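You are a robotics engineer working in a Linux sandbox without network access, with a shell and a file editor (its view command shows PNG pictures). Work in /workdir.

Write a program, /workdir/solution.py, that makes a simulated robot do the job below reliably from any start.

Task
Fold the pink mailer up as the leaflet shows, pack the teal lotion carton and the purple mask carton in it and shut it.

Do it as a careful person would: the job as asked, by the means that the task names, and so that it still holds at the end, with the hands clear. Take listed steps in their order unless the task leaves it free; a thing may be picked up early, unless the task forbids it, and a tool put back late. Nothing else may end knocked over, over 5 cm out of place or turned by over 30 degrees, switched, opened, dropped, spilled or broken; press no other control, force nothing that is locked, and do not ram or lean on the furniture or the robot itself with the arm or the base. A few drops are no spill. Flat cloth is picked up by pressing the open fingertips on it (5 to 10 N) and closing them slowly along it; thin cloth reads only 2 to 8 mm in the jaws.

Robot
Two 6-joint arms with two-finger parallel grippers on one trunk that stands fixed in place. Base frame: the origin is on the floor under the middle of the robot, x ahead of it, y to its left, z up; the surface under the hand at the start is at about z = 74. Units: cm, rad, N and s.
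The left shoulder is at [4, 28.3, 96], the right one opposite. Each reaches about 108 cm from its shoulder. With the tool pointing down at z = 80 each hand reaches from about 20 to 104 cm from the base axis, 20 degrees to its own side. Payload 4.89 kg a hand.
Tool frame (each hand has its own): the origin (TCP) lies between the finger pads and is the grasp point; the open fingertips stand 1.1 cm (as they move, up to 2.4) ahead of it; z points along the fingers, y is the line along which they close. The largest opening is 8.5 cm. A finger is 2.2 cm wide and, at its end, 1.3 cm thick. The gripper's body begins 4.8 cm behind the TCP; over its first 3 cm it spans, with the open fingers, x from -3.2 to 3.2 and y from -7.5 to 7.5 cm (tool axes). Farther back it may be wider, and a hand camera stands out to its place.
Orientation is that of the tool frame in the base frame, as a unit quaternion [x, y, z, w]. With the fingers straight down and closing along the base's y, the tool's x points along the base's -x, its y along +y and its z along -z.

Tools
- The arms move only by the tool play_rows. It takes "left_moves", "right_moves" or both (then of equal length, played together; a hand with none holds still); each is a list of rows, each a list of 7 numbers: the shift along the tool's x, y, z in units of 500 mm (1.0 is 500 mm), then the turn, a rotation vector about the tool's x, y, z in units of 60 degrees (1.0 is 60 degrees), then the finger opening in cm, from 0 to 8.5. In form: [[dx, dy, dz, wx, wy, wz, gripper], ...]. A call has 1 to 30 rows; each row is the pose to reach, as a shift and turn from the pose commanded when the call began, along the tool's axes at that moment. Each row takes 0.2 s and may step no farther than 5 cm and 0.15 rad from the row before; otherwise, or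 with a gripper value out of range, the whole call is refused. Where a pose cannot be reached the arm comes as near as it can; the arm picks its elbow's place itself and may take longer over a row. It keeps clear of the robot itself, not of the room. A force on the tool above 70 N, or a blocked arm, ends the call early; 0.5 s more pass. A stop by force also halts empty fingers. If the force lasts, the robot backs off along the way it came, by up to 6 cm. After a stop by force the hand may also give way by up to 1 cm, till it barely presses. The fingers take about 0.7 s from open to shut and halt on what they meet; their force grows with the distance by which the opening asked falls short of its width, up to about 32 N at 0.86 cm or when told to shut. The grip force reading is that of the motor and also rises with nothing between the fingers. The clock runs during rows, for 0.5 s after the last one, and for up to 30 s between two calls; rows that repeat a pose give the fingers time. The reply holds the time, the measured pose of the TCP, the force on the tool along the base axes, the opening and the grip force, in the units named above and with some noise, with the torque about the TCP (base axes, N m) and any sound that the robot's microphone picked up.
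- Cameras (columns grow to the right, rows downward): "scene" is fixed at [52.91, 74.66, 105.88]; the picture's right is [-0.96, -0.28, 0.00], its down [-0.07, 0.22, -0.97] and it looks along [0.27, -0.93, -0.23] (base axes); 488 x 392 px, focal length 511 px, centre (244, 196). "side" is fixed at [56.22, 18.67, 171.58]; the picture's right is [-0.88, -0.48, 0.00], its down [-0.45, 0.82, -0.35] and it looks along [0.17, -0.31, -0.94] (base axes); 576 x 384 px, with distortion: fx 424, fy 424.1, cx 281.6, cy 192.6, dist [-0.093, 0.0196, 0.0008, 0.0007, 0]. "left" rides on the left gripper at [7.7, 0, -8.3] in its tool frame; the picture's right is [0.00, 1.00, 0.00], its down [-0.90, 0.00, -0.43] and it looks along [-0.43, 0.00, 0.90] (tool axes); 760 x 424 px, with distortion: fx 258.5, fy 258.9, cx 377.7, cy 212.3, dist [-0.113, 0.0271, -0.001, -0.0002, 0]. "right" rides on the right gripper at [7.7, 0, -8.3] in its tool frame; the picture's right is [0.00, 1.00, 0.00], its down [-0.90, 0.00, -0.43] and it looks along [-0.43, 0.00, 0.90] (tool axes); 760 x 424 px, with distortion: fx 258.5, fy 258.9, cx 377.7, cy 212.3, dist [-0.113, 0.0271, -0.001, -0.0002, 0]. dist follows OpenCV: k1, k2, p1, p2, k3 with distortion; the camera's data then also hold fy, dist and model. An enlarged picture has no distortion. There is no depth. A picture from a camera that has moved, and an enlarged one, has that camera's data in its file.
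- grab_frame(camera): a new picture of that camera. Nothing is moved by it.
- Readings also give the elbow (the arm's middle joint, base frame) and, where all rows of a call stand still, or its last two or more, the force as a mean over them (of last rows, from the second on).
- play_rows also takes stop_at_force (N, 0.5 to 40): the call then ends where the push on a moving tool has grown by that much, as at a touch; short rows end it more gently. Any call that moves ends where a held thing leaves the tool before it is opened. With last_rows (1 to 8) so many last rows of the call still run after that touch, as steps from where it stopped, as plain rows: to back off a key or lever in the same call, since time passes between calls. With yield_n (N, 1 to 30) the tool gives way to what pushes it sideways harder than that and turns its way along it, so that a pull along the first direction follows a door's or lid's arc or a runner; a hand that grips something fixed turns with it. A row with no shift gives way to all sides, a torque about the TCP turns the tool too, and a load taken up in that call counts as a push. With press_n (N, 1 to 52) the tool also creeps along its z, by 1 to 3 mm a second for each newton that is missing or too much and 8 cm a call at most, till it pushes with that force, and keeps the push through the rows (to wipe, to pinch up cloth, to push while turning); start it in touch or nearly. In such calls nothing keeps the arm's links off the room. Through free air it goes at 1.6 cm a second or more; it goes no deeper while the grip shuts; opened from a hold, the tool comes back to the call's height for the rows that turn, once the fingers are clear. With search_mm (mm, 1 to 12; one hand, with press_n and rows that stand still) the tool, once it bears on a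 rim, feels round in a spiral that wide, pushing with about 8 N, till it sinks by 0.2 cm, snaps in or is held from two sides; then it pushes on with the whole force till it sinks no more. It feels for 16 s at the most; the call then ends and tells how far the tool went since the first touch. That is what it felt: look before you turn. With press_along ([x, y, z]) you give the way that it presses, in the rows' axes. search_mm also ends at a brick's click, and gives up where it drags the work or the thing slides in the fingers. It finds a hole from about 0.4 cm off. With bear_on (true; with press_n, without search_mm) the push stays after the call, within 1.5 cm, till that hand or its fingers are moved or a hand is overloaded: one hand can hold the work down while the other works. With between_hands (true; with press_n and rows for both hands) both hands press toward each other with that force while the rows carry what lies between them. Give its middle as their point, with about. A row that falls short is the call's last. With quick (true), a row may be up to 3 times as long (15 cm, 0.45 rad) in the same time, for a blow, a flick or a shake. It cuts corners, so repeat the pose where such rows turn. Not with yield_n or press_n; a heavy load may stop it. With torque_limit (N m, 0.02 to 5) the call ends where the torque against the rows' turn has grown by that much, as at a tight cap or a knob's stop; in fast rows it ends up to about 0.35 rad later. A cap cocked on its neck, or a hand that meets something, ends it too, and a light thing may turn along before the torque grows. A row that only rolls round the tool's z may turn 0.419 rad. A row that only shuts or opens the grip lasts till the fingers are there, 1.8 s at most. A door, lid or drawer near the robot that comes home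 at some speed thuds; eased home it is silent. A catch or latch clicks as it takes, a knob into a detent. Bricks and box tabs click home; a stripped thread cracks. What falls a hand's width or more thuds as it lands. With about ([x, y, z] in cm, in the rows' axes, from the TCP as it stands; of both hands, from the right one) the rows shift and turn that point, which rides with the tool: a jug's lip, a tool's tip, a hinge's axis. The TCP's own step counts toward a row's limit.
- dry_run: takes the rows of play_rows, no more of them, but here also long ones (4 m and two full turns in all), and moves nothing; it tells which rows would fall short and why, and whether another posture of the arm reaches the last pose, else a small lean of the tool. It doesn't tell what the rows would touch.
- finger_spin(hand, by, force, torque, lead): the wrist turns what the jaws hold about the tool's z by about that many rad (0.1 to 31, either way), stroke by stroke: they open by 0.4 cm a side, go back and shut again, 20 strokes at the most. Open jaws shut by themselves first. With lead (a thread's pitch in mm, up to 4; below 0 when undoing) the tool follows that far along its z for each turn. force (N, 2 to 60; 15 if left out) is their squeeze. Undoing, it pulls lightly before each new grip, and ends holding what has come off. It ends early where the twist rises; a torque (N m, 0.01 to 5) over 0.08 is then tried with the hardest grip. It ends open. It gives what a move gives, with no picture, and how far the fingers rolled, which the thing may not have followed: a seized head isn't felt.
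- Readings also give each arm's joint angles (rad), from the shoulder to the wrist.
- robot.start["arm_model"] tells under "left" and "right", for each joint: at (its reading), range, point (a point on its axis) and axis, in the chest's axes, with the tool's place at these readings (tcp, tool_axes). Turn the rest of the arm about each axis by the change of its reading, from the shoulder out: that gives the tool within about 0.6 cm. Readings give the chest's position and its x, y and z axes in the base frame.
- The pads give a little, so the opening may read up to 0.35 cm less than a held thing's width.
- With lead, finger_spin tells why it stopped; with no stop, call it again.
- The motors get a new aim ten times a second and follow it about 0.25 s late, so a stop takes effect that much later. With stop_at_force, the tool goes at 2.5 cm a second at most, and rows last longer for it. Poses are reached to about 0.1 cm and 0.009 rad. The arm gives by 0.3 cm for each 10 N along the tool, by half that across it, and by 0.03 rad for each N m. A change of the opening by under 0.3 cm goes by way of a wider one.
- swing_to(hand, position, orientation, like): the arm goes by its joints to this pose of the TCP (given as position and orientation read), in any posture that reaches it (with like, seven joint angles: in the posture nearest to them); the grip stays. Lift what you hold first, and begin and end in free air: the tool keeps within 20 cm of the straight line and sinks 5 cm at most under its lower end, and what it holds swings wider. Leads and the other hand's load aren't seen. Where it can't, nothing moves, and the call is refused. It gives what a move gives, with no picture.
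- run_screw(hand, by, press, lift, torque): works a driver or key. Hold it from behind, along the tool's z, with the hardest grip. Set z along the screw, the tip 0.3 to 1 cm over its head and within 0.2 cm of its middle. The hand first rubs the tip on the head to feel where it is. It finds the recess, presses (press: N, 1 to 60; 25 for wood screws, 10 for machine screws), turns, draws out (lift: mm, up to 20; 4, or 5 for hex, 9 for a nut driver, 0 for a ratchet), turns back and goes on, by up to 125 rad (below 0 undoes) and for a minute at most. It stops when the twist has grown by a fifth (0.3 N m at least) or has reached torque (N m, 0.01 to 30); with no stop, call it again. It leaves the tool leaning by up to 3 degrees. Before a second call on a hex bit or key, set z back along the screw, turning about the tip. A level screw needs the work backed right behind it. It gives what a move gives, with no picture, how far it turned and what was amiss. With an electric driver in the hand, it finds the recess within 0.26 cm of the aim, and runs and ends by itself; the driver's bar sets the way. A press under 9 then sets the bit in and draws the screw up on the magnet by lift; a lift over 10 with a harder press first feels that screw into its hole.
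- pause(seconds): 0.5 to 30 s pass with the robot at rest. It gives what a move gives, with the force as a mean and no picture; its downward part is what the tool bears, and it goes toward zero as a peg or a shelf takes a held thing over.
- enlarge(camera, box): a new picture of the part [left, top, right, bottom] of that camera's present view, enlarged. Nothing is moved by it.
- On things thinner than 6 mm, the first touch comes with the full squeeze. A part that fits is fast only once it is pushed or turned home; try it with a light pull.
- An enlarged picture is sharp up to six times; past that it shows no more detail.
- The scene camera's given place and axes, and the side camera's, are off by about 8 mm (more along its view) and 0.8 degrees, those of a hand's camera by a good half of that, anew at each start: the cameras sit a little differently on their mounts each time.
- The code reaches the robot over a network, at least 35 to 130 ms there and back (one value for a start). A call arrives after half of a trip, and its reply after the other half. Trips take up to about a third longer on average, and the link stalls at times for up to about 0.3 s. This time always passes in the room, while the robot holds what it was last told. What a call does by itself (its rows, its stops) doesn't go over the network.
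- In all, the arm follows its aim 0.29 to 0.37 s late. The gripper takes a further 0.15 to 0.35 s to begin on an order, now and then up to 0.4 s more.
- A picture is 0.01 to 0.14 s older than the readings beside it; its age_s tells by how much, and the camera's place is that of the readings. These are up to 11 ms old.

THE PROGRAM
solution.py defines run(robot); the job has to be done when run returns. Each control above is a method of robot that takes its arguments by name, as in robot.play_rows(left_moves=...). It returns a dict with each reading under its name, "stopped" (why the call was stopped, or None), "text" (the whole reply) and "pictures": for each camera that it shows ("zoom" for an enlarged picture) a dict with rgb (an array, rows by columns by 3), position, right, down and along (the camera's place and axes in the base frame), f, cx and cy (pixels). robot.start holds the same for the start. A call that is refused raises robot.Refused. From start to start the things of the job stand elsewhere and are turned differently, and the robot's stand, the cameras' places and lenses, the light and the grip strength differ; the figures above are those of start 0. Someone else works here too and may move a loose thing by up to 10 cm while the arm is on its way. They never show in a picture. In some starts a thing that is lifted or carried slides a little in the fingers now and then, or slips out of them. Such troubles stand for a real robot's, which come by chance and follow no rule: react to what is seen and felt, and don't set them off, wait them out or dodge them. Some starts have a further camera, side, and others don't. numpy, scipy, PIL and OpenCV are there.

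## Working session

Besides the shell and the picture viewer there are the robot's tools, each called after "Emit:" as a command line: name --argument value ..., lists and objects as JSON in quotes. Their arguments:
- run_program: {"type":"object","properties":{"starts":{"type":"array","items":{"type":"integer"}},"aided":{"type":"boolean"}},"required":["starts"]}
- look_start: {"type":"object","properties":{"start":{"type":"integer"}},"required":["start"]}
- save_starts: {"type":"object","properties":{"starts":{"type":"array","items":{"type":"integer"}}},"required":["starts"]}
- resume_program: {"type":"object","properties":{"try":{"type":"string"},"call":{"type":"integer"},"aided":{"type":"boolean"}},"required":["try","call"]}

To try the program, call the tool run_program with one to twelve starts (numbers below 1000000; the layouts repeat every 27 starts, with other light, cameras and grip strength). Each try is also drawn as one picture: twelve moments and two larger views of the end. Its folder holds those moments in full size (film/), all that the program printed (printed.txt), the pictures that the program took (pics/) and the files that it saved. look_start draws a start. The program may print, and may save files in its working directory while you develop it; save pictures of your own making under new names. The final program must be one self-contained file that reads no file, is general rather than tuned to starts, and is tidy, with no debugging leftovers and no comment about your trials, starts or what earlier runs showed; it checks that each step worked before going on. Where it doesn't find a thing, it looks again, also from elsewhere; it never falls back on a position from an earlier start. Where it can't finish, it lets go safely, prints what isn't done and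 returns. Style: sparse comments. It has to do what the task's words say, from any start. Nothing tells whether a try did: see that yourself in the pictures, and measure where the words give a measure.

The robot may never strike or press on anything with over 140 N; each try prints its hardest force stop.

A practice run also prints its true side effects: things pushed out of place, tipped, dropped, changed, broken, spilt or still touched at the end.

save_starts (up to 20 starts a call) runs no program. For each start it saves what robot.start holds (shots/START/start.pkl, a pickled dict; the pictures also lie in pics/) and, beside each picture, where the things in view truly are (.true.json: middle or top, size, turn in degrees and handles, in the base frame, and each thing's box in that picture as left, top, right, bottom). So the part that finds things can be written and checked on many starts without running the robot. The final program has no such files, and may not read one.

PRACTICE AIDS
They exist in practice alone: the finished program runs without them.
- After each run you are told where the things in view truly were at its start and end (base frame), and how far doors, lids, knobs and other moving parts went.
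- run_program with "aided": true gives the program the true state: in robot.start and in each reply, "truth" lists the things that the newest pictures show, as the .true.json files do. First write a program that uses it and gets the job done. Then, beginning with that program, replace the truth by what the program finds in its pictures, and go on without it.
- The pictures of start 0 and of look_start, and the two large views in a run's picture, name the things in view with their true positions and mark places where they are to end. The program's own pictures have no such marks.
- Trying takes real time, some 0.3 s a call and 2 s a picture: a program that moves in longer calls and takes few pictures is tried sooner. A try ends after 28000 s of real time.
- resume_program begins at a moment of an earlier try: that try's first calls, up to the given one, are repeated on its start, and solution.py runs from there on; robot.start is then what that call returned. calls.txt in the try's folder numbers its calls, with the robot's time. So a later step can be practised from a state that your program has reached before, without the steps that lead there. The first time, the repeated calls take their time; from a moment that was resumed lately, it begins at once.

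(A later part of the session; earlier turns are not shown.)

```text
truly, parts that move: pink mailer right inner wall turns from 90 (shut) to 0 (open) degrees: -0 at the start, -0 to 111.1 on the way, 85.4 at the end; pink mailer right wall top turns from 90 (shut) to 0 (open) degrees: -0 at the start, -0.2 to 98.4 on the way, 94 at the end; pink mailer right outer wall turns from 90 (shut) to 0 (open) degrees: -0 at the start, -0.4 to 90.5 on the way, 89.6 at the end; pink mailer right back ear turns from 90 (shut) to 0 (open) degrees: 0 at the start, -26.4 to 152 on the way, 89.5 at the end; pink mailer right front ear turns from 90 (shut) to 0 (open) degrees: -0 at the start, -25.4 to 159 on the way, 89.4 at the end; pink mailer left front ear turns from 90 (shut) to 0 (open) degrees: -0 at the start, -25.4 to 159.2 on the way, 89.5 at the end; pink mailer front wall turns from 90 (shut) to 0 (open) degrees: 0 at the start, 0 to 147.3 on the way, 86.8 at the end; pink mailer right lid wing turns from 90 (shut) to 0 (open) degrees: 0 at the start, 0 to 170 on the way, 99.2 at the end
The mailer is folded, packed and shut.

start 270: the program ran to its end; ended at 681 s after 448 calls; force stops 0; side effects: none; picture: runs/075_start270/film.png
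truly, at the start (base frame, cm): pink mailer middle [77.7, -6.1, 74.3], turned -59.0 degrees; teal lotion carton middle [76.9, 20.4, 74.9], turned -165.0 degrees; pink mailer inside top [78.0, -5.9, 74.4], turned -59.0 degrees; purple mask carton middle [69.4, -35.1, 74.9], turned -21.0 degrees; teal colour bowl middle [70.3, -53.0, 76.6], turned 20.0 degrees; pink mailer right front ear middle [76.4, -19.4, 74.4], turned to -0.0 degrees (shut 90.0, open 0.0); pink mailer front wall middle [70.7, -10.3, 74.3], turned to 0.0 degrees (shut 90.0, open 0.0); clamp bar middle [78.0, 53.2, 75.4], turned 0.0 degrees; clamp bar middle [78.0, 49.0, 75.4], turned 0.0 degrees; bar rest middle [78.0, 49.0, 74.5], turned 0.0 degrees; pink mailer left front ear middle [65.2, -1.0, 74.2], turned to 0.9 degrees (shut 90.0, open 0.0); clamp bar middle [78.0, 44.8, 75.4], turned 0.0 degrees; pink mailer right outer wall middle [83.8, -16.3, 74.4], turned to -0.6 degrees (shut 90.0, open 0.0); pink mailer right wall top middle [85.6, -19.2, 74.4], turned to -0.2 degrees (shut 90.0, open 0.0); shade board middle [78.0, 72.0, 75.9], turned -90.0 degrees
truly, at the end (base frame, cm): pink mailer middle [83.1, -1.4, 74.1], turned -67.0 degrees; teal lotion carton middle [73.6, 25.2, 74.9], turned -126.0 degrees; pink mailer inside top [83.4, -1.3, 74.3], turned -67.0 degrees; purple mask carton middle [69.4, -35.1, 74.9], turned -21.0 degrees; pink mailer left inner wall middle [75.9, 15.7, 74.2], turned to 0.2 degrees (shut 90.0, open 0.0); teal colour bowl middle [70.3, -53.0, 76.6], turned 20.0 degrees; pink mailer left front ear middle [72.7, 5.9, 76.6], turned to 0.4 degrees (shut 90.0, open 0.0); clamp bar middle [78.0, 44.8, 75.4], turned 0.0 degrees; pink mailer right front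 ear middle [81.0, -13.9, 76.6], turned to -0.0 degrees (shut 90.0, open 0.0); pink mailer left wall top middle [77.2, 12.7, 74.2], turned to 0.4 degrees (shut 90.0, open 0.0); clamp bar middle [78.0, 49.0, 75.4], turned 0.0 degrees; pink mailer left outer wall middle [78.5, 9.6, 74.2], turned to 0.0 degrees (shut 90.0, open 0.0); bar rest middle [78.0, 49.0, 74.5], turned 0.0 degrees; pink mailer front wall middle [76.8, -4.1, 76.7], turned to 56.0 degrees (shut 90.0, open 0.0); clamp bar middle [78.0, 53.2, 75.4], turned 0.0 degrees
truly, parts that move: pink mailer right front ear turns from 90 (shut) to 0 (open) degrees: -0 at the start, -0 to -0 on the way, -0 at the end; pink mailer front wall turns from 90 (shut) to 0 (open) degrees: 0 at the start, 0 to 100 on the way, 56 at the end; pink mailer left front ear turns from 90 (shut) to 0 (open) degrees: 0.9 at the start, 0.4 to 0.9 on the way, 0.4 at the end; pink mailer right outer wall turns from 90 (shut) to 0 (open) degrees: -0.6 at the start, -1.7 to 0.5 on the way, 0 at the end; pink mailer right wall top turns from 90 (shut) to 0 (open) degrees: -0.2 at the start, -0.2 to 0.5 on the way, 0 at the end; pink mailer left inner wall turns from 90 (shut) to 0 (open) degrees: 0 at the start, 0 to 0.2 on the way, 0.2 at the end; pink mailer left wall top turns from 90 (shut) to 0 (open) degrees: 0.1 at the start, -0.1 to 0.4 on the way, 0.4 at the end; pink mailer left outer wall turns from 90 (shut) to 0 (open) degrees: 0.7 at the start, -0 to 0.8 on the way, 0 at the end
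Stopped: the blank is stuck fast in the leaflet's stand. Not done: fold the back wall up, fold the front wall up, fold the right ears in, fold the left ears in, lock the left side wall, lock the right side wall, pack the teal lotion carton, pack the purple mask carton, fold the right wing in, fold the left wing in, shut the lid.

start 271: the program ran to its end; ended at 777 s after 350 calls; force stops 0; side effects: none; picture: runs/075_start271/film.png
truly, at the start (base frame, cm): pink mailer middle [78.8, 0.6, 74.1], turned 119.0 degrees; teal lotion carton middle [71.6, 27.0, 74.9], turned 145.0 degrees; pink mailer inside top [78.4, 0.4, 74.3], turned 119.0 degrees; purple mask carton middle [78.7, -25.8, 74.9], turned 180.0 degrees; pink mailer right inner wall middle [69.8, 16.9, 74.1], turned to -0.0 degrees (shut 90.0, open 0.0); pink mailer right wall top middle [71.4, 14.0, 74.1], turned to -0.0 degrees (shut 90.0, open 0.0); pink mailer left lid wing middle [69.4, -15.9, 74.1], turned to 0.0 degrees (shut 90.0, open 0.0); pink mailer right outer wall middle [73.0, 11.0, 74.1], turned to -0.0 degrees (shut 90.0, open 0.0); teal colour bowl middle [70.3, -53.0, 76.6], turned 20.0 degrees; pink mailer tuck flap middle [57.8, -10.9, 74.1], turned to -0.0 degrees (shut 90.0, open 0.0); clamp bar middle [78.0, 44.8, 75.4], turned 0.0 degrees; pink mailer right front ear middle [80.6, 13.9, 74.1], turned to -0.0 degrees (shut 90.0, open 0.0); pink mailer right back ear middle [66.5, 6.1, 74.1], turned to 0.0 degrees (shut 90.0, open 0.0); pink mailer left back ear middle [76.9, -12.7, 74.1], turned to 0.0 degrees (shut 90.0, open 0.0); pink mailer lid middle [64.6, -7.2, 74.1], turned to -0.0 degrees (shut 90.0, open 0.0); clamp bar middle [78.0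, 49.0, 75.4], turned 0.0 degrees
truly, at the end (base frame, cm): pink mailer middle [68.6, -0.3, 74.1], turned -87.0 degrees; teal lotion carton middle [69.0, 0.0, 75.2], turned -177.0 degrees; pink mailer inside top [69.0, -0.2, 74.3], turned -87.0 degrees; purple mask carton middle [68.3, -0.7, 77.0], turned -87.0 degrees; pink mailer left wall top middle [68.1, 8.2, 80.2], turned to 93.9 degrees (shut 90.0, open 0.0); pink mailer right wall top middle [69.1, -8.8, 80.2], turned to 93.8 degrees (shut 90.0, open 0.0); pink mailer right front ear middle [66.3, -8.9, 77.0], turned to 89.5 degrees (shut 90.0, open 0.0); pink mailer left front ear middle [65.3, 8.1, 77.0], turned to 89.5 degrees (shut 90.0, open 0.0); pink mailer left outer wall middle [68.1, 8.6, 77.2], turned to 89.6 degrees (shut 90.0, open 0.0); pink mailer right outer wall middle [69.1, -9.1, 77.2], turned to 89.6 degrees (shut 90.0, open 0.0); pink mailer left inner wall middle [68.1, 7.9, 77.2], turned to 85.4 degrees (shut 90.0, open 0.0); pink mailer right inner wall middle [69.1, -8.4, 77.2], turned to 85.5 degrees (shut 90.0, open 0.0); pink mailer left lid wing middle [68.5, 7.1, 77.8], turned to 97.8 degrees (shut 90.0, open 0.0); pink mailer right lid wing middle [69.3, -7.6, 77.8], turned to 99.4 degrees (shut 90.0, open 0.0); pink mailer left back ear middle [71.0, 8.4, 77.1], turned to 89.4 degrees (shut 90.0, open 0.0); pink mailer right back ear middle [72.0, -8.6, 77.1], turned to 89.4 degrees (shut 90.0, open 0.0)
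truly, parts that move: pink mailer right inner wall turns from 90 (shut) to 0 (open) degrees: -0 at the start, -0 to 109.8 on the way, 85.5 at the end; pink mailer right wall top turns from 90 (shut) to 0 (open) degrees: -0 at the start, -0.2 to 98.6 on the way, 93.8 at the end; pink mailer left lid wing turns from 90 (shut) to 0 (open) degrees: 0 at the start, 0 to 169.1 on the way, 97.8 at the end; pink mailer right outer wall turns from 90 (shut) to 0 (open) degrees: -0 at the start, -0.2 to 90.5 on the way, 89.6 at the end; pink mailer tuck flap turns from 90 (shut) to 0 (open) degrees: -0 at the start, -0.9 to 112 on the way, 86.4 at the end; pink mailer right front ear turns from 90 (shut) to 0 (open) degrees: -0 at the start, -26.4 to 159.3 on the way, 89.5 at the end; pink mailer right back ear turns from 90 (shut) to 0 (open) degrees: 0 at the start, -26.8 to 153.9 on the way, 89.4 at the end; pink mailer left back ear turns from 90 (shut) to 0 (open) degrees: 0 at the start, -26.8 to 151.4 on the way, 89.4 at the end
The mailer is folded, packed and shut.

start 272: the program ran to its end; ended at 781 s after 324 calls; force stops 0; side effects: none; picture: runs/075_start272/film.png
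truly, at the start (base frame, cm): pink mailer middle [88.3, -7.7, 74.1], turned 72.0 degrees; teal lotion carton middle [95.0, 20.2, 74.9], turned 107.0 degrees; pink mailer inside top [87.9, -7.5, 74.3], turned 72.0 degrees; purple mask carton middle [71.5, -33.9, 74.9], turned 90.0 degrees; teal colour bowl middle [75.3, -53.0, 76.6], turned 20.0 degrees; pink mailer tuck flap middle [65.5, -0.3, 74.1], turned to -0.0 degrees (shut 90.0, open 0.0); pink mailer right lid wing middle [75.9, 6.8, 74.1], turned to 0.0 degrees (shut 90.0, open 0.0); pink mailer left inner wall middle [82.6, -25.4, 74.1], turned to -0.0 degrees (shut 90.0, open 0.0); pink mailer left lid wing middle [69.8, -12.1, 74.1], turned to 0.0 degrees (shut 90.0, open 0.0); pink mailer left back ear middle [77.3, -15.4, 74.1], turned to 0.0 degrees (shut 90.0, open 0.0); pink mailer lid middle [72.8, -2.7, 74.1], turned to -0.0 degrees (shut 90.0, open 0.0); pink mailer left wall top middle [83.6, -22.2, 74.1], turned to -0.0 degrees (shut 90.0, open 0.0); pink mailer left outer wall middle [84.6, -19.0, 74.1], turned to -0.0 degrees (shut 90.0, open 0.0)
truly, at the end (base frame, cm): pink mailer middle [73.3, -0.1, 74.1], turned -86.0 degrees; teal lotion carton middle [73.7, 0.1, 75.2], turned -175.0 degrees; pink mailer inside top [73.7, -0.1, 74.3], turned -86.0 degrees; purple mask carton middle [73.1, -0.4, 77.0], turned -86.0 degrees; pink mailer left wall top middle [72.6, 8.4, 80.2], turned to 93.9 degrees (shut 90.0, open 0.0); pink mailer right wall top middle [73.9, -8.6, 80.2], turned to 94.1 degrees (shut 90.0, open 0.0); pink mailer right front ear middle [71.1, -8.8, 77.0], turned to 89.5 degrees (shut 90.0, open 0.0); pink mailer left front ear middle [69.8, 8.2, 77.0], turned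 to 89.5 degrees (shut 90.0, open 0.0); pink mailer left outer wall middle [72.6, 8.7, 77.2], turned to 89.6 degrees (shut 90.0, open 0.0); pink mailer right outer wall middle [74.0, -8.9, 77.2], turned to 89.6 degrees (shut 90.0, open 0.0); pink mailer left inner wall middle [72.7, 8.0, 77.2], turned to 85.4 degrees (shut 90.0, open 0.0); pink mailer left lid wing middle [73.0, 7.3, 77.8], turned to 98.1 degrees (shut 90.0, open 0.0); pink mailer right inner wall middle [73.9, -8.2, 77.2], turned to 85.2 degrees (shut 90.0, open 0.0); pink mailer right lid wing middle [74.2, -7.4, 77.8], turned to 98.0 degrees (shut 90.0, open 0.0); pink mailer left back ear middle [75.5, 8.6, 77.1], turned to 89.4 degrees (shut 90.0, open 0.0); pink mailer right back ear middle [76.8, -8.3, 77.1], turned to 89.4 degrees (shut 90.0, open 0.0)
truly, parts that move: pink mailer tuck flap turns from 90 (shut) to 0 (open) degrees: -0 at the start, -0.3 to 109.3 on the way, 86.4 at the end; pink mailer right lid wing turns from 90 (shut) to 0 (open) degrees: 0 at the start, 0 to 169.5 on the way, 98 at the end; pink mailer left inner wall turns from 90 (shut) to 0 (open) degrees: -0 at the start, -0 to 108.6 on the way, 85.4 at the end; pink mailer left lid wing turns from 90 (shut) to 0 (open) degrees: 0 at the start, 0 to 168.6 on the way, 98.1 at the end; pink mailer left back ear turns from 90 (shut) to 0 (open) degrees: 0 at the start, -27.8 to 149.1 on the way, 89.4 at the end; pink mailer lid turns from 90 (shut) to 0 (open) degrees: -0 at the start, -5.6 to 93.1 on the way, 93 at the end; pink mailer left wall top turns from 90 (shut) to 0 (open) degrees: -0 at the start, -0.2 to 98 on the way, 93.9 at the end; pink mailer left outer wall turns from 90 (shut) to 0 (open) degrees: -0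 at the start, -0.2 to 90.5 on the way, 89.6 at the end
The mailer is folded, packed and shut.

start 273: the program ran to its end; ended at 758 s after 342 calls; force stops 0; side effects: none; picture: runs/075_start273/film.png
truly, at the start (base frame, cm): pink mailer middle [86.9, 15.5, 74.1], turned 74.0 degrees; teal lotion carton middle [72.1, 38.1, 74.9], turned -160.0 degrees; pink mailer inside top [86.5, 15.6, 74.3], turned 74.0 degrees; purple mask carton middle [99.7, -15.4, 74.9], turned 142.0 degrees; pink mailer tuck flap middle [63.9, 22.2, 74.1], turned to -0.0 degrees (shut 90.0, open 0.0); teal colour bowl middle [75.3, -43.0, 76.6], turned 20.0 degrees; pink mailer right lid wing middle [74.0, 29.6, 74.1], turned to 0.0 degrees (shut 90.0, open 0.0); pink mailer lid middle [71.3, 20.0, 74.1], turned to -0.0 degrees (shut 90.0, open 0.0); pink mailer left inner wall middle [81.7, -2.3, 74.1], turned to -0.0 degrees (shut 90.0, open 0.0); pink mailer left lid wing middle [68.5, 10.5, 74.1], turned to 0.0 degrees (shut 90.0, open 0.0); pink mailer left wall top middle [82.6, 0.8, 74.1], turned to -0.0 degrees (shut 90.0, open 0.0); pink mailer left back ear middle [76.2, 7.4, 74.1], turned to 0.0 degrees (shut 90.0, open 0.0); pink mailer back wall middle [79.0, 17.8, 74.1], turned to -0.0 degrees (shut 90.0, open 0.0); pink mailer right back ear middle [82.1, 28.1, 74.1], turned to 0.0 degrees (shut 90.0, open 0.0)
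truly, at the end (base frame, cm): pink mailer middle [73.2, 2.5, 74.1], turned -93.0 degrees; teal lotion carton middle [73.7, 2.8, 75.2], turned 177.0 degrees; pink mailer inside top [73.6, 2.5, 74.3], turned -93.0 degrees; purple mask carton middle [72.9, 2.3, 77.0], turned -94.0 degrees; pink mailer left wall top middle [73.7, 11.0, 80.2], turned to 93.4 degrees (shut 90.0, open 0.0); pink mailer right wall top middle [72.7, -6.0, 80.2], turned to 94.0 degrees (shut 90.0, open 0.0); pink mailer left front ear middle [70.8, 11.2, 77.1], turned to 89.4 degrees (shut 90.0, open 0.0); pink mailer right front ear middle [69.8, -5.8, 77.1], turned to 89.4 degrees (shut 90.0, open 0.0); pink mailer left outer wall middle [73.7, 11.4, 77.2], turned to 89.6 degrees (shut 90.0, open 0.0); pink mailer right outer wall middle [72.7, -6.3, 77.2], turned to 89.6 degrees (shut 90.0, open 0.0); pink mailer left inner wall middle [73.6, 10.6, 77.2], turned to 85.9 degrees (shut 90.0, open 0.0); pink mailer left lid wing middle [73.8, 9.9, 77.8], turned to 98.6 degrees (shut 90.0, open 0.0); pink mailer right inner wall middle [72.8, -5.6, 77.2], turned to 85.3 degrees (shut 90.0, open 0.0); pink mailer right lid wing middle [73.0, -4.9, 77.8], turned to 96.9 degrees (shut 90.0, open 0.0); pink mailer left back ear middle [76.5, 10.9, 77.0], turned to 89.5 degrees (shut 90.0, open 0.0); pink mailer right back ear middle [75.6, -6.1, 77.0], turned to 89.5 degrees (shut 90.0, open 0.0)
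truly, parts that move: pink mailer tuck flap turns from 90 (shut) to 0 (open) degrees: -0 at the start, -0.7 to 115.6 on the way, 87.7 at the end; pink mailer right lid wing turns from 90 (shut) to 0 (open) degrees: 0 at the start, 0 to 168.1 on the way, 96.9 at the end; pink mailer lid turns from 90 (shut) to 0 (open) degrees: -0 at the start, -5.6 to 91.9 on the way, 91.9 at the end; pink mailer left inner wall turns from 90 (shut) to 0 (open) degrees: -0 at the start, -0 to 106.2 on the way, 85.9 at the end; pink mailer left lid wing turns from 90 (shut) to 0 (open) degrees: 0 at the start, 0 to 169.1 on the way, 98.6 at the end; pink mailer left wall top turns from 90 (shut) to 0 (open) degrees: -0 at the start, -0.2 to 97.4 on the way, 93.4 at the end; pink mailer left back ear turns from 90 (shut) to 0 (open) degrees: 0 at the start, -27.8 to 149.5 on the way, 89.5 at the end; pink mailer back wall turns from 90 (shut) to 0 (open) degrees: -0 at the start, -0 to 147.8 on the way, 90.7 at the end
The mailer is folded, packed and shut.

start 274: the program ran to its end; ended at 659 s after 325 calls; force stops 10, the hardest at 71 N; side effects: none; picture: runs/075_start274/film.png
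truly, at the start (base frame, cm): pink mailer middle [73.5, -2.7, 74.2], turned -25.0 degrees; teal lotion carton middle [73.1, 35.2, 74.9], turned -97.0 degrees; pink mailer inside top [73.6, -2.4, 74.4], turned -25.0 degrees; purple mask carton middle [79.9, -31.2, 74.9], turned 82.0 degrees; pink mailer front wall middle [70.0, -10.1, 74.2], turned to 1.1 degrees (shut 90.0, open 0.0); pink mailer left lid wing middle [71.5, 16.2, 74.3], turned to -0.0 degrees (shut 90.0, open 0.0); pink mailer left front ear middle [60.3, -5.4, 74.2], turned to 0.2 degrees (shut 90.0, open 0.0); pink mailer left back ear middle [67.2, 9.2, 74.3], turned to -0.0 degrees (shut 90.0, open 0.0); pink mailer right front ear middle [79.7, -14.6, 74.2], turned to 0.2 degrees (shut 90.0, open 0.0); pink mailer left inner wall middle [56.7, 5.3, 74.3], turned to 0.0 degrees (shut 90.0, open 0.0); pink mailer left wall top middle [59.6, 3.8, 74.3], turned to 0.1 degrees (shut 90.0, open 0.0); pink mailer left outer wall middle [62.7, 2.4, 74.3], turned to 0.0 degrees (shut 90.0, open 0.0); pink mailer lid middle [80.4, 12.0, 74.3], turned to -0.6 degrees (shut 90.0, open 0.0); pink mailer tuck flap middle [83.7, 18.9, 74.2], turned to 0.0 degrees (shut 90.0, open 0.0); clamp bar middle [73.0, 44.8, 75.4], turned 0.0 degrees; pink mailer back wall middle [77.0, 4.7, 74.3], turned to -1.2 degrees (shut 90.0, open 0.0)
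truly, at the end (base frame, cm): pink mailer middle [76.6, -14.9, 74.1], turned 2.0 degrees; teal lotion carton middle [73.1, 35.2, 74.9], turned -97.0 degrees; pink mailer inside top [76.6, -14.5, 74.3], turned 2.0 degrees; purple mask carton middle [69.2, -36.0, 74.9], turned 0.0 degrees; pink mailer left front ear middle [67.2, -23.3, 76.1], turned to 58.5 degrees (shut 90.0, open 0.0); pink mailer left inner wall middle [58.1, -15.5, 74.2], turned to -0.1 degrees (shut 90.0, open 0.0); pink mailer left wall top middle [61.4, -15.4, 74.2], turned to -0.2 degrees (shut 90.0, open 0.0); pink mailer left outer wall middle [64.8, -15.3, 74.2], turned to 0.1 degrees (shut 90.0, open 0.0); clamp bar middle [73.0, 44.8, 75.4], turned 0.0 degrees; teal colour bowl middle [65.3, -53.0, 76.6], turned 20.0 degrees; pink mailer left back ear middle [65.7, -7.2, 74.2], turned to 0.9 degrees (shut 90.0, open 0.0); pink mailer front wall middle [76.9, -23.1, 74.2], turned to 0.1 degrees (shut 90.0, open 0.0); clamp bar middle [73.0, 49.0, 75.4], turned 0.0 degrees; bar rest middle [73.0, 49.0, 74.5], turned 0.0 degrees; pink mailer left lid wing middle [66.2, 1.0, 74.2], turned to 0.8 degrees (shut 90.0, open 0.0); pink mailer tuck flap middle [75.9, 9.0, 74.2], turned to 0.2 degrees (shut 90.0, open 0.0)
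truly, parts that move: pink mailer front wall turns from 90 (shut) to 0 (open) degrees: 1.1 at the start, -1.2 to 1.3 on the way, 0.1 at the end; pink mailer left lid wing turns from 90 (shut) to 0 (open) degrees: -0 at the start, -0 to 1 on the way, 0.8 at the end; pink mailer left front ear turns from 90 (shut) to 0 (open) degrees: 0.2 at the start, 0.2 to 100.4 on the way, 58.5 at the end; pink mailer left back ear turns from 90 (shut) to 0 (open) degrees: -0 at the start, -0 to 1.2 on the way, 0.9 at the end; pink mailer right front ear turns from 90 (shut) to 0 (open) degrees: 0.2 at the start, 0.2 to 1.7 on the way, 0.7 at the end; pink mailer left inner wall turns from 90 (shut) to 0 (open) degrees: 0 at the start, -0.1 to 0.1 on the way, -0.1 at the end; pink mailer left wall top turns from 90 (shut) to 0 (open) degrees: 0.1 at the start, -0.2 to 0.1 on the way, -0.2 at the end; pink mailer left outer wall turns from 90 (shut) to 0 (open) degrees: 0 at the start, -0.4 to 1.4 on the way, 0.1 at the end
Stopped: the blank is stuck fast in the leaflet's stand. Not done: fold the back wall up, fold the front wall up, fold the right ears in, fold the left ears in, lock the left side wall, lock the right side wall, pack the teal lotion carton, pack the purple mask carton, fold the right wing in, fold the left wing in, shut the lid.

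start 275: the program ran to its end; ended at 753 s after 313 calls; force stops 0; side effects: none; picture: runs/075_start275/film.png
truly, at the start (base frame, cm): pink mailer middle [76.1, -19.8, 74.1], turned 76.0 degrees; teal lotion carton middle [84.9, 19.5, 74.9], turned -20.0 degrees; pink mailer inside top [75.7, -19.7, 74.3], turned 76.0 degrees; purple mask carton middle [84.9, -42.8, 74.9], turned -107.0 degrees; pink mailer left inner wall middle [71.7, -37.9, 74.1], turned to -0.0 degrees (shut 90.0, open 0.0); pink mailer left wall top middle [72.5, -34.7, 74.1], turned to -0.0 degrees (shut 90.0, open 0.0); pink mailer left outer wall middle [73.3, -31.4, 74.1], turned to -0.0 degrees (shut 90.0, open 0.0); pink mailer left back ear middle [65.7, -28.4, 74.1], turned to 0.0 degrees (shut 90.0, open 0.0); teal colour bowl middle [65.3, -58.0, 76.6], turned 20.0 degrees; pink mailer left front ear middle [81.4, -32.2, 74.1], turned to -0.0 degrees (shut 90.0, open 0.0); pink mailer left lid wing middle [58.0, -25.7, 74.1], turned to 0.0 degrees (shut 90.0, open 0.0); pink mailer right lid wing middle [62.6, -6.4, 74.1], turned to 0.0 degrees (shut 90.0, open 0.0); pink colour bowl middle [82.3, -59.0, 76.6], turned -20.0 degrees; pink mailer back wall middle [68.1, -17.9, 74.1], turned to -0.0 degrees (shut 90.0, open 0.0); clamp bar middle [73.0, 39.8, 75.4], turned 0.0 degrees; pink mailer front wall middle [84.0, -21.8, 74.1], turned to 0.0 degrees (shut 90.0, open 0.0)
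truly, at the end (base frame, cm): pink mailer middle [62.7, -2.1, 74.1], turned -87.0 degrees; teal lotion carton middle [63.1, -2.1, 75.2], turned 3.0 degrees; pink mailer inside top [63.1, -2.1, 74.3], turned -87.0 degrees; purple mask carton middle [62.7, -2.6, 77.0], turned -88.0 degrees; pink mailer left wall top middle [62.3, 6.4, 80.2], turned to 93.8 degrees (shut 90.0, open 0.0); pink mailer right wall top middle [63.1, -10.6, 80.2], turned to 94.2 degrees (shut 90.0, open 0.0); pink mailer right front ear middle [60.1, -10.7, 77.1], turned to 89.5 degrees (shut 90.0, open 0.0); pink mailer left front ear middle [59.4, 6.3, 77.1], turned to 89.4 degrees (shut 90.0, open 0.0); pink mailer left outer wall middle [62.3, 6.8, 77.2], turned to 89.6 degrees (shut 90.0, open 0.0); pink mailer right outer wall middle [63.1, -10.9, 77.2], turned to 89.6 degrees (shut 90.0, open 0.0); pink mailer left inner wall middle [62.3, 6.0, 77.2], turned to 85.6 degrees (shut 90.0, open 0.0); pink mailer left lid wing middle [62.5, 5.4, 77.8], turned to 95.0 degrees (shut 90.0, open 0.0); pink mailer right inner wall middle [63.0, -10.2, 77.2], turned to 85.1 degrees (shut 90.0, open 0.0); pink mailer right lid wing middle [63.2, -9.5, 77.8], turned to 98.4 degrees (shut 90.0, open 0.0); pink mailer left back ear middle [65.1, 6.5, 77.0], turned to 89.5 degrees (shut 90.0, open 0.0); pink mailer right back ear middle [65.9, -10.5, 77.0], turned to 89.5 degrees (shut 90.0, open 0.0)
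truly, parts that move: pink mailer left inner wall turns from 90 (shut) to 0 (open) degrees: -0 at the start, -0 to 110.7 on the way, 85.6 at the end; pink mailer left wall top turns from 90 (shut) to 0 (open) degrees: -0 at the start, -0.5 to 96.5 on the way, 93.8 at the end; pink mailer left outer wall turns from 90 (shut) to 0 (open) degrees: -0 at the start, -0.1 to 90.4 on the way, 89.6 at the end; pink mailer left back ear turns from 90 (shut) to 0 (open) degrees: 0 at the start, -27.8 to 150.2 on the way, 89.5 at the end; pink mailer left front ear turns from 90 (shut) to 0 (open) degrees: -0 at the start, -27.8 to 155.7 on the way, 89.4 at the end; pink mailer left lid wing turns from 90 (shut) to 0 (open) degrees: 0 at the start, 0 to 167 on the way, 95 at the end; pink mailer right lid wing turns from 90 (shut) to 0 (open) degrees: 0 at the start, 0 to 169.6 on the way, 98.4 at the end; pink mailer back wall turns from 90 (shut) to 0 (open) degrees: -0 at the start, -0 to 148.2 on the way, 90.9 at the end
The mailer is folded, packed and shut.

start 276: the program ran to its end; ended at 971 s after 460 calls; force stops 0; side effects: none; picture: runs/075_start276/film.png
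truly, at the start (base frame, cm): pink mailer middle [69.4, -6.4, 74.2], turned -95.0 degrees; teal lotion carton middle [64.9, 23.5, 74.9], turned 62.0 degrees; pink mailer inside top [69.8, -6.4, 74.4], turned -95.0 degrees; purple mask carton middle [83.8, -29.3, 74.9], turned 132.0 degrees; clamp bar middle [73.0, 39.8, 75.4], turned 0.0 degrees; clamp bar middle [73.0, 44.0, 75.4], turned 0.0 degrees; bar rest middle [73.0, 44.0, 74.5], turned 0.0 degrees; pink mailer left inner wall middle [71.0, 12.1, 74.3], turned to -0.1 degrees (shut 90.0, open 0.0); clamp bar middle [73.0, 48.2, 75.4], turned 0.0 degrees; pink mailer right inner wall middle [67.7, -24.9, 74.2], turned to 0.1 degrees (shut 90.0, open 0.0); pink mailer left wall top middle [70.7, 8.9, 74.3], turned to -0.1 degrees (shut 90.0, open 0.0); pink mailer right wall top middle [68.0, -21.6, 74.2], turned to 0.1 degrees (shut 90.0, open 0.0); teal colour bowl middle [65.3, -58.0, 76.6], turned 20.0 degrees; pink mailer left outer wall middle [70.4, 5.5, 74.3], turned to -0.5 degrees (shut 90.0, open 0.0); pink mailer right outer wall middle [68.3, -18.2, 74.2], turned to 0.5 degrees (shut 90.0, open 0.0); pink mailer left front ear middle [62.3, 5.0, 74.3], turned to -0.0 degrees (shut 90.0, open 0.0)
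truly, at the end (base frame, cm): pink mailer middle [62.9, -2.1, 74.1], turned -89.0 degrees; teal lotion carton middle [63.3, -2.1, 75.2], turned 0.0 degrees; pink mailer inside top [63.3, -2.1, 74.3], turned -89.0 degrees; purple mask carton middle [62.6, -1.8, 77.0], turned -90.0 degrees; pink mailer right wall top middle [63.0, -10.6, 80.2], turned to 94.2 degrees (shut 90.0, open 0.0); pink mailer left wall top middle [62.8, 6.4, 80.3], turned to 88.9 degrees (shut 90.0, open 0.0); pink mailer right front ear middle [60.2, -10.7, 77.0], turned to 89.5 degrees (shut 90.0, open 0.0); pink mailer right outer wall middle [63.0, -11.0, 77.2], turned to 89.6 degrees (shut 90.0, open 0.0); pink mailer left front ear middle [60.0, 6.4, 77.0], turned to 89.4 degrees (shut 90.0, open 0.0); pink mailer right inner wall middle [63.0, -10.3, 77.2], turned to 85.1 degrees (shut 90.0, open 0.0); pink mailer right lid wing middle [63.3, -9.5, 77.8], turned to 98.9 degrees (shut 90.0, open 0.0); pink mailer left outer wall middle [62.8, 6.7, 77.2], turned to 89.5 degrees (shut 90.0, open 0.0); pink mailer left inner wall middle [62.8, 6.0, 77.3], turned to 90.4 degrees (shut 90.0, open 0.0); pink mailer left lid wing middle [63.1, 5.4, 77.8], turned to 94.4 degrees (shut 90.0, open 0.0); pink mailer right back ear middle [65.9, -10.6, 77.1], turned to 89.4 degrees (shut 90.0, open 0.0); pink mailer left back ear middle [65.7, 6.4, 77.1], turned to 89.4 degrees (shut 90.0, open 0.0)
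truly, parts that move: pink mailer left inner wall turns from 90 (shut) to 0 (open) degrees: -0.1 at the start, -0.2 to 109.1 on the way, 90.4 at the end; pink mailer right inner wall turns from 90 (shut) to 0 (open) degrees: 0.1 at the start, -0.1 to 101 on the way, 85.1 at the end; pink mailer left wall top turns from 90 (shut) to 0 (open) degrees: -0.1 at the start, -0.2 to 98.1 on the way, 88.9 at the end; pink mailer right wall top turns from 90 (shut) to 0 (open) degrees: 0.1 at the start, -0.3 to 98.2 on the way, 94.2 at the end; pink mailer left outer wall turns from 90 (shut) to 0 (open) degrees: -0.5 at the start, -3.3 to 90.4 on the way, 89.5 at the end; pink mailer right outer wall turns from 90 (shut) to 0 (open) degrees: 0.5 at the start, -0.5 to 90.5 on the way, 89.6 at the end; pink mailer left front ear turns from 90 (shut) to 0 (open) degrees: -0 at the start, -45.5 to 153.8 on the way, 89.4 at the end; pink mailer right front ear turns from 90 (shut) to 0 (open) degrees: 0.8 at the start, -45.5 to 158.1 on the way, 89.5 at the end
The mailer is folded, packed and shut.

start 277: the program ran to its end; ended at 834 s after 375 calls; force stops 0; side effects: none; picture: runs/075_start277/film.png
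truly, at the start (base frame, cm): pink mailer middle [69.0, 5.4, 74.1], turned -92.0 degrees; teal lotion carton middle [85.5, 27.0, 74.9], turned -47.0 degrees; pink mailer inside top [69.4, 5.4, 74.3], turned -92.0 degrees; purple mask carton middle [81.1, -21.5, 74.9], turned -8.0 degrees; pink mailer left inner wall middle [69.7, 23.9, 74.1], turned to -0.0 degrees (shut 90.0, open 0.0); pink mailer left wall top middle [69.6, 20.6, 74.1], turned to -0.0 degrees (shut 90.0, open 0.0); pink mailer left outer wall middle [69.5, 17.3, 74.1], turned to -0.0 degrees (shut 90.0, open 0.0); pink mailer left front ear middle [61.4, 16.4, 74.1], turned to -0.0 degrees (shut 90.0, open 0.0); pink mailer left back ear middle [77.5, 15.8, 74.1], turned to 0.0 degrees (shut 90.0, open 0.0); clamp bar middle [78.0, 54.8, 75.4], turned 0.0 degrees; pink mailer left lid wing middle [85.6, 14.6, 74.1], turned to 0.0 degrees (shut 90.0, open 0.0); clamp bar middle [78.0, 59.0, 75.4], turned 0.0 degrees; bar rest middle [78.0, 59.0, 74.5], turned 0.0 degrees; pink mailer front wall middle [60.8, 5.7, 74.1], turned to 0.0 degrees (shut 90.0, open 0.0); pink mailer back wall middle [77.2, 5.0, 74.1], turned to -0.0 degrees (shut 90.0, open 0.0); clamp bar middle [78.0, 63.2, 75.4], turned 0.0 degrees
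truly, at the end (base frame, cm): pink mailer middle [68.2, 2.2, 74.1], turned -93.0 degrees; teal lotion carton middle [68.6, 2.4, 75.2], turned -3.0 degrees; pink mailer inside top [68.6, 2.2, 74.3], turned -93.0 degrees; purple mask carton middle [68.1, 1.7, 77.0], turned 88.0 degrees; pink mailer right wall top middle [67.7, -6.3, 80.2], turned to 94.1 degrees (shut 90.0, open 0.0); pink mailer left wall top middle [68.7, 10.7, 80.2], turned to 93.8 degrees (shut 90.0, open 0.0); pink mailer left front ear middle [65.8, 10.9, 77.1], turned to 89.4 degrees (shut 90.0, open 0.0); pink mailer right front ear middle [64.8, -6.1, 77.1], turned to 89.4 degrees (shut 90.0, open 0.0); pink mailer right outer wall middle [67.7, -6.6, 77.2], turned to 89.6 degrees (shut 90.0, open 0.0); pink mailer left outer wall middle [68.7, 11.0, 77.2], turned to 89.6 degrees (shut 90.0, open 0.0); pink mailer right inner wall middle [67.7, -5.9, 77.2], turned to 85.2 degrees (shut 90.0, open 0.0); pink mailer right lid wing middle [67.9, -5.1, 77.8], turned to 100.0 degrees (shut 90.0, open 0.0); pink mailer left inner wall middle [68.7, 10.3, 77.2], turned to 85.5 degrees (shut 90.0, open 0.0); pink mailer left lid wing middle [68.7, 9.6, 77.8], turned to 97.9 degrees (shut 90.0, open 0.0); pink mailer right back ear middle [70.5, -6.5, 77.0], turned to 89.5 degrees (shut 90.0, open 0.0); pink mailer left back ear middle [71.5, 10.5, 77.0], turned to 89.5 degrees (shut 90.0, open 0.0)
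truly, parts that move: pink mailer left inner wall turns from 90 (shut) to 0 (open) degrees: -0 at the start, -0 to 108.5 on the way, 85.5 at the end; pink mailer left wall top turns from 90 (shut) to 0 (open) degrees: -0 at the start, -0.3 to 98.6 on the way, 93.8 at the end; pink mailer left outer wall turns from 90 (shut) to 0 (open) degrees: -0 at the start, -0.2 to 90.4 on the way, 89.6 at the end; pink mailer left front ear turns from 90 (shut) to 0 (open) degrees: -0 at the start, -26.5 to 157.5 on the way, 89.4 at the end; pink mailer left back ear turns from 90 (shut) to 0 (open) degrees: 0 at the start, -28 to 152.2 on the way, 89.5 at the end; pink mailer left lid wing turns from 90 (shut) to 0 (open) degrees: 0 at the start, 0 to 169.5 on the way, 97.9 at the end; pink mailer front wall turns from 90 (shut) to 0 (open) degrees: 0 at the start, 0 to 147.7 on the way, 89.2 at the end; pink mailer back wall turns from 90 (shut) to 0 (open) degrees: -0 at the start, -0.1 to 148.3 on the way, 91.2 at the end
The mailer is folded, packed and shut.

start 278: the program ran to its end; ended at 827 s after 379 calls; force stops 0; side effects: none; picture: runs/075_start278/film.png
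truly, at the start (base frame, cm): pink mailer middle [70.5, -0.9, 74.1], turned -53.0 degrees; teal lotion carton middle [70.9, 20.4, 74.9], turned -97.0 degrees; pink mailer inside top [70.8, -0.7, 74.3], turned -53.0 degrees; purple mask carton middle [75.8, -33.1, 74.9], turned -32.0 degrees; pink mailer left inner wall middle [59.2, 13.9, 74.1], turned to -0.0 degrees (shut 90.0, open 0.0); pink mailer left back ear middle [70.3, 12.5, 74.1], turned to 0.0 degrees (shut 90.0, open 0.0); pink mailer left wall top middle [61.2, 11.3, 74.1], turned to -0.0 degrees (shut 90.0, open 0.0); pink mailer left outer wall middle [63.2, 8.6, 74.1], turned to -0.0 degrees (shut 90.0, open 0.0); pink mailer left lid wing middle [77.4, 16.8, 74.1], turned to 0.0 degrees (shut 90.0, open 0.0); pink mailer left front ear middle [57.5, 2.8, 74.1], turned to -0.0 degrees (shut 90.0, open 0.0); pink mailer back wall middle [77.0, 4.1, 74.1], turned to -0.0 degrees (shut 90.0, open 0.0); pink mailer lid middle [83.4, 8.9, 74.1], turned to -0.0 degrees (shut 90.0, open 0.0); pink mailer tuck flap middle [89.5, 13.6, 74.1], turned to -0.0 degrees (shut 90.0, open 0.0); teal colour bowl middle [65.3, -48.0, 76.6], turned 20.0 degrees; pink mailer front wall middle [64.0, -5.8, 74.1], turned to 0.0 degrees (shut 90.0, open 0.0); clamp bar middle [73.0, 49.8, 75.4], turned 0.0 degrees
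truly, at the end (base frame, cm): pink mailer middle [63.6, -0.6, 74.1], turned -90.0 degrees; teal lotion carton middle [64.0, -0.4, 75.2], turned -180.0 degrees; pink mailer inside top [64.0, -0.6, 74.3], turned -90.0 degrees; purple mask carton middle [63.2, -0.6, 77.0], turned 90.0 degrees; pink mailer right wall top middle [63.6, -9.1, 80.2], turned to 93.8 degrees (shut 90.0, open 0.0); pink mailer left wall top middle [63.6, 7.9, 80.2], turned to 94.1 degrees (shut 90.0, open 0.0); pink mailer right front ear middle [60.7, -9.1, 77.0], turned to 89.5 degrees (shut 90.0, open 0.0); pink mailer right outer wall middle [63.6, -9.5, 77.2], turned to 89.6 degrees (shut 90.0, open 0.0); pink mailer left front ear middle [60.8, 7.9, 77.0], turned to 89.5 degrees (shut 90.0, open 0.0); pink mailer right inner wall middle [63.6, -8.8, 77.2], turned to 85.5 degrees (shut 90.0, open 0.0); pink mailer right lid wing middle [63.9, -8.0, 77.8], turned to 98.7 degrees (shut 90.0, open 0.0); pink mailer left outer wall middle [63.6, 8.2, 77.2], turned to 89.6 degrees (shut 90.0, open 0.0); pink mailer left inner wall middle [63.6, 7.5, 77.2], turned to 85.2 degrees (shut 90.0, open 0.0); pink mailer left lid wing middle [63.9, 6.7, 77.8], turned to 99.6 degrees (shut 90.0, open 0.0); pink mailer right back ear middle [66.5, -9.1, 77.1], turned to 89.4 degrees (shut 90.0, open 0.0); pink mailer left back ear middle [66.5, 7.9, 77.1], turned to 89.4 degrees (shut 90.0, open 0.0)
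truly, parts that move: pink mailer left inner wall turns from 90 (shut) to 0 (open) degrees: -0 at the start, -0 to 100.7 on the way, 85.2 at the end; pink mailer left back ear turns from 90 (shut) to 0 (open) degrees: 0 at the start, -27.3 to 152.9 on the way, 89.4 at the end; pink mailer left wall top turns from 90 (shut) to 0 (open) degrees: -0 at the start, -0.2 to 98.4 on the way, 94.1 at the end; pink mailer left outer wall turns from 90 (shut) to 0 (open) degrees: -0 at the start, -0.1 to 90.5 on the way, 89.6 at the end; pink mailer left lid wing turns from 90 (shut) to 0 (open) degrees: 0 at the start, 0 to 171 on the way, 99.6 at the end; pink mailer left front ear turns from 90 (shut) to 0 (open) degrees: -0 at the start, -28 to 157.2 on the way, 89.5 at the end; pink mailer back wall turns from 90 (shut) to 0 (open) degrees: -0 at the start, -0 to 147.6 on the way, 89.3 at the end; pink mailer lid turns from 90 (shut) to 0 (open) degrees: -0 at the start, -5.2 to 93.3 on the way, 93.3 at the end
The mailer is folded, packed and shut.
```

```bash
cd /workdir && ls runs/075_start270 runs/075_start270/pics | head -20; ls runs/075_start270/pics | wc -l; head -c 1500 runs/075_start270/calls.txt; wc -l runs/075_start270/calls.txt
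```

```text
runs/075_start270:
calls.txt
film
film.png
pics
printed.txt
solution.py

runs/075_start270/pics:
000_left.json
000_left.png
000_right.json
000_right.png
000_scene.json
000_scene.png
000_side.json
000_side.png
002_left.json
002_left.png
003_right.json
68
1 3.2 s play_rows
2 3.3 s grab_frame
3 3.5 s grab_frame
4 7.4 s play_rows
5 7.5 s grab_frame
6 7.6 s grab_frame
7 14.0 s play_rows
8 14.1 s grab_frame
9 14.2 s grab_frame
10 19.1 s dry_run
11 23.2 s play_rows
12 23.3 s grab_frame
13 24.7 s play_rows
14 26.7 s play_rows
15 28.5 s play_rows
16 29.8 s play_rows
17 29.9 s dry_run
18 31.4 s play_rows
19 33.2 s play_rows
20 34.7 s play_rows
21 36.3 s play_rows
22 40.2 s play_rows
23 40.3 s grab_frame
24 40.4 s grab_frame
25 44.0 s play_rows
26 44.1 s grab_frame
27 44.2 s grab_frame
28 46.0 s play_rows
29 47.5 s play_rows
30 49.2 s play_rows
31 53.4 s play_rows
32 55.3 s play_rows
33 58.1 s play_rows
34 58.1 s grab_frame
35 58.3 s grab_frame
36 63.1 s play_rows
37 63.2 s grab_frame
38 63.4 s grab_frame
39 65.1 s play_rows
40 68.2 s play_rows
41 69.3 s play_rows
42 71.9 s play_rows
43 73.4 s play_rows
44 74.6 s play_rows
45 78.8 s play_rows
46 80.3 s play_rows
47 81.6 s play_rows
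48 84.2 s play_rows
49 84.4 s grab_frame
50 86.2 s play_rows
51 87.5 s play_rows
52 90.2 s play_rows
53 91.3 s play_rows
54 92.7 s play_rows
55 92.7 s dry_run
56 95.1 s play_rows
57 96.7 s play_rows
58 97.8 s play_rows
59 99.4 s play_rows
60 100.9 s play_rows
61 102.2 s play_rows
62 103.8 s play_rows
63 105.3 s play_rows
64 106.9 s play_rows
65 108.4 s play_rows
66 110.0 s play_rows
67 111.5 s play_rows
68 113.1 s play_rows
69 114.6 s play_rows
70 116.0 s play_rows
71 117.7 s play_rows
72 119.5 s play_rows
73 121.8 s play_rows
74 121.9 s grab_frame
75 122.2 448 runs/075_start270/calls.txt
```

View /workdir/runs/075_start270/film.png

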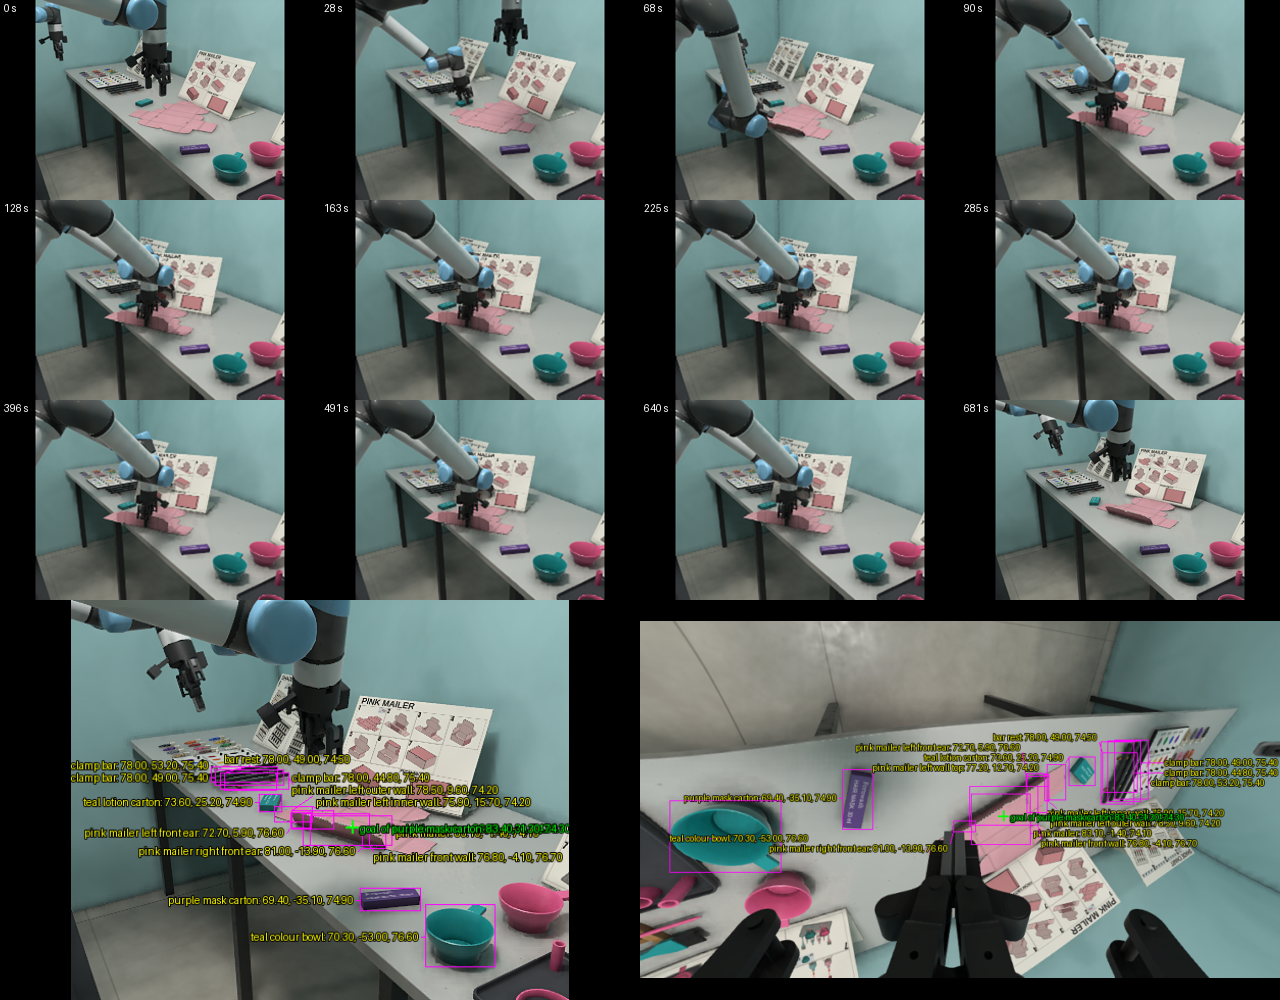

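```bash
cd /workdir && ls runs/075_start270/pics | grep png | tr '\n' ' '; cat t25.py | head -30; grep -n "def see_mailer" -A26 dev/job.py; grep -n "def see_leaflet" -A16 dev/job.py; grep -n "def look" -A10 dev/job.py; grep -ln "pics/" *.py | tr '\n' ' '
```

```text
000_left.png 000_right.png 000_scene.png 000_side.png 002_left.png 003_right.png 006_left.png 007_right.png 010_left.png 011_right.png 015_left.png 029_left.png 030_right.png 032_left.png 033_right.png 042_left.png 043_right.png 046_left.png 047_right.png 062_left.png 093_left.png 116_left.png 181_left.png 243_left.png 304_left.png 363_left.png 422_left.png 481_left.png 485_left.png 486_right.png 488_left.png 489_right.png 495_left.png 496_right.png __name__='x'; exec(open('mock.py').read())
L=pickle.load(open('leaflets.pkl','rb'))
_log=lambda *a:print(*a) if 'NOTE' in a[0] else None; _snap=lambda *a:''; _fault=lambda *a:''
class M(Mock):
    def play_rows(s,**k):
        r=super().play_rows(**k); r['time']=s.t
        for h in HANDS: r[h+'_ft_force']=[-30,0,5]
        return r
st=Job.strain
def strain(j,along,way,turns,hard,*a): print('   strain',round(along,1),way.round(2),np.round(turns)); return st(j,along,way,turns,hard,*a)
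Job.strain=strain
for s in (21,18,14,4,13,6):
    T=things(s); m=T['pink mailer']; r=M(s); j=Job(r); j.edge=layout(s)[0]
    j.mailer=dict(x=m['centre'][0],y=m['centre'][1],z=74,yaw=m['yaw']); j.leaflet=dict(L[s],z=74); j.home=dict(j.leaflet)
    j.spot=Place([j.edge+7.6,0,74],-90); j.reversed=Place([72.5,0,74],90); j.clutter=Plan.x<0
    j.cartons={}
    Job.see_mailer=lambda j,v,o=({},),radius=0,good=0: j.mailer.update(o[0]) or True
    Job.see_carton=lambda *a: True; Job.look=lambda j,*h:[None]; Job.see_leaflet=lambda *a:True
    w=j.watch; n=[0]
    def watch(a):
        n[0]+=1; w(a)
        if n[0]>2: raise SystemExit
        c=j.crease()
        if s==6 and n[0]==2: j.leaflet.update(state_of(Place(c.at(4,28,0),c.yaw)))
    j.watch=watch
    try: j.pull_free()
    except (SystemExit,Trouble,Defeat) as e: print(s,repr(e),r.t)
    if s==21: j.flatten(); print(looseness(j.mailer))
j.mailer.update({'right outer':52,'right top':55}); j.roll_side(j.spot.on(1)); j.mailer.update({'right outer':0}); j.roll_side(j.spot.on(1))
j.fold_ears(j.spot.on(1)); print('ears ok')
141:    def see_mailer(self, views, options=({},), radius=14, good=.55):
142-        """Fit each set of crease angles and keep the one that the pictures bear out, the first if in doubt."""
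143-        for wide in (False, True):
144-            fits = []
145-            for option in options:
146-                guess = {**self.mailer, **option}
147-                if wide:
148-                    steps, turn = np.arange(-radius, radius + 1, 2.), 48 if radius < 30 or guess.get('back') else 180
149-                    guess = search(MAILER, views, guess, guess['x'] + steps, guess['y'] + steps, guess['yaw'] + np.arange(-turn, turn + 1, 6))
150-                state, quality = fit(MAILER, views, guess, looseness(guess))
151-                fits.append((agreement(MAILER, views, state) + 4 * (not fits), quality, state))
152-            _, quality, state = max(fits, key=lambda f: f[0])
153-            if quality > good:
154-                self.mailer, self.seen = state, self.arms.last['time']
155-                return True
156-        return False
157-
158-    def locate(self, *options):
159-        """Stand by and find the mailer; from elsewhere if that fails."""
160-        self.stand_by()
161-        self.views = self.look()
162-        if not self.see_mailer(self.views, options or ({},)):
163-            self.views = self.tour(SECOND_SURVEY)
164-            self.stand_by()
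165-            if not any(self.see_mailer(self.views, options or ({},), radius) for radius in (24, 44)):
166-                raise Trouble('the mailer is not found in the shape expected')
167-        return place_of(self.mailer)
116:    def see_leaflet(self, views):
117-        guess = self.leaflet or {'x': self.edge + 43, 'y': 0, 'z': self.top, 'yaw': -90}
118-        xs, ys = (np.arange(-r, r + 1, 1.5) for r in ((12, 12) if self.leaflet else (19.5, 42)))
119-        guess = search(LEAFLET, views, guess, guess['x'] + xs, guess['y'] + ys, guess['yaw'] + np.arange(-45, 46, 5))
120-        found, quality = fit(LEAFLET, views, guess, FREE)
121-        if quality > .5:
122-            self.leaflet = found
123-        return quality > .5
124-
125-    def see_carton(self, carton, views, radius):
126-        state = self.cartons[carton]
127-        for wide in (False, True):
128-            if wide:
129-                xs, ys = (np.arange(max(state[k] - radius, a), min(state[k] + radius, b), 1.5) for k, a, b in (('x', 50, 112), ('y', -62, 62)))
130-                state = search(carton, views, state, xs, ys, np.arange(0, 180, 15))
131-            found, quality = fit(carton, views, state, FREE, reaches=(9, 6, 4, 3, 3))
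132-            if quality > .45 and agreement(carton, views, found) > 9:
78:    def look(self, *hands):
79-        return [View(self.robot.grab_frame(camera=h)['pictures'][h], self.cameras[h]) for h in hands or HANDS]
80-
81-    def tour(self, stops):
82-        views, floor = [], Place([0, 0, self.top])
83-        for point, lean in stops:
84-            self.arms.both(*([tip(floor.on(side).at(*point), floor.on(side).tool(*lean))] for side in HAND), step=4.5, settle=2)
85-            views += self.look()
86-        return views
87-
88-    def survey(self):
lay.py mock.py o27.py summ.py t12.py t13.py t14.py t22.py t5.py t6.py t7.py t8.py tb.py v1.py 
```

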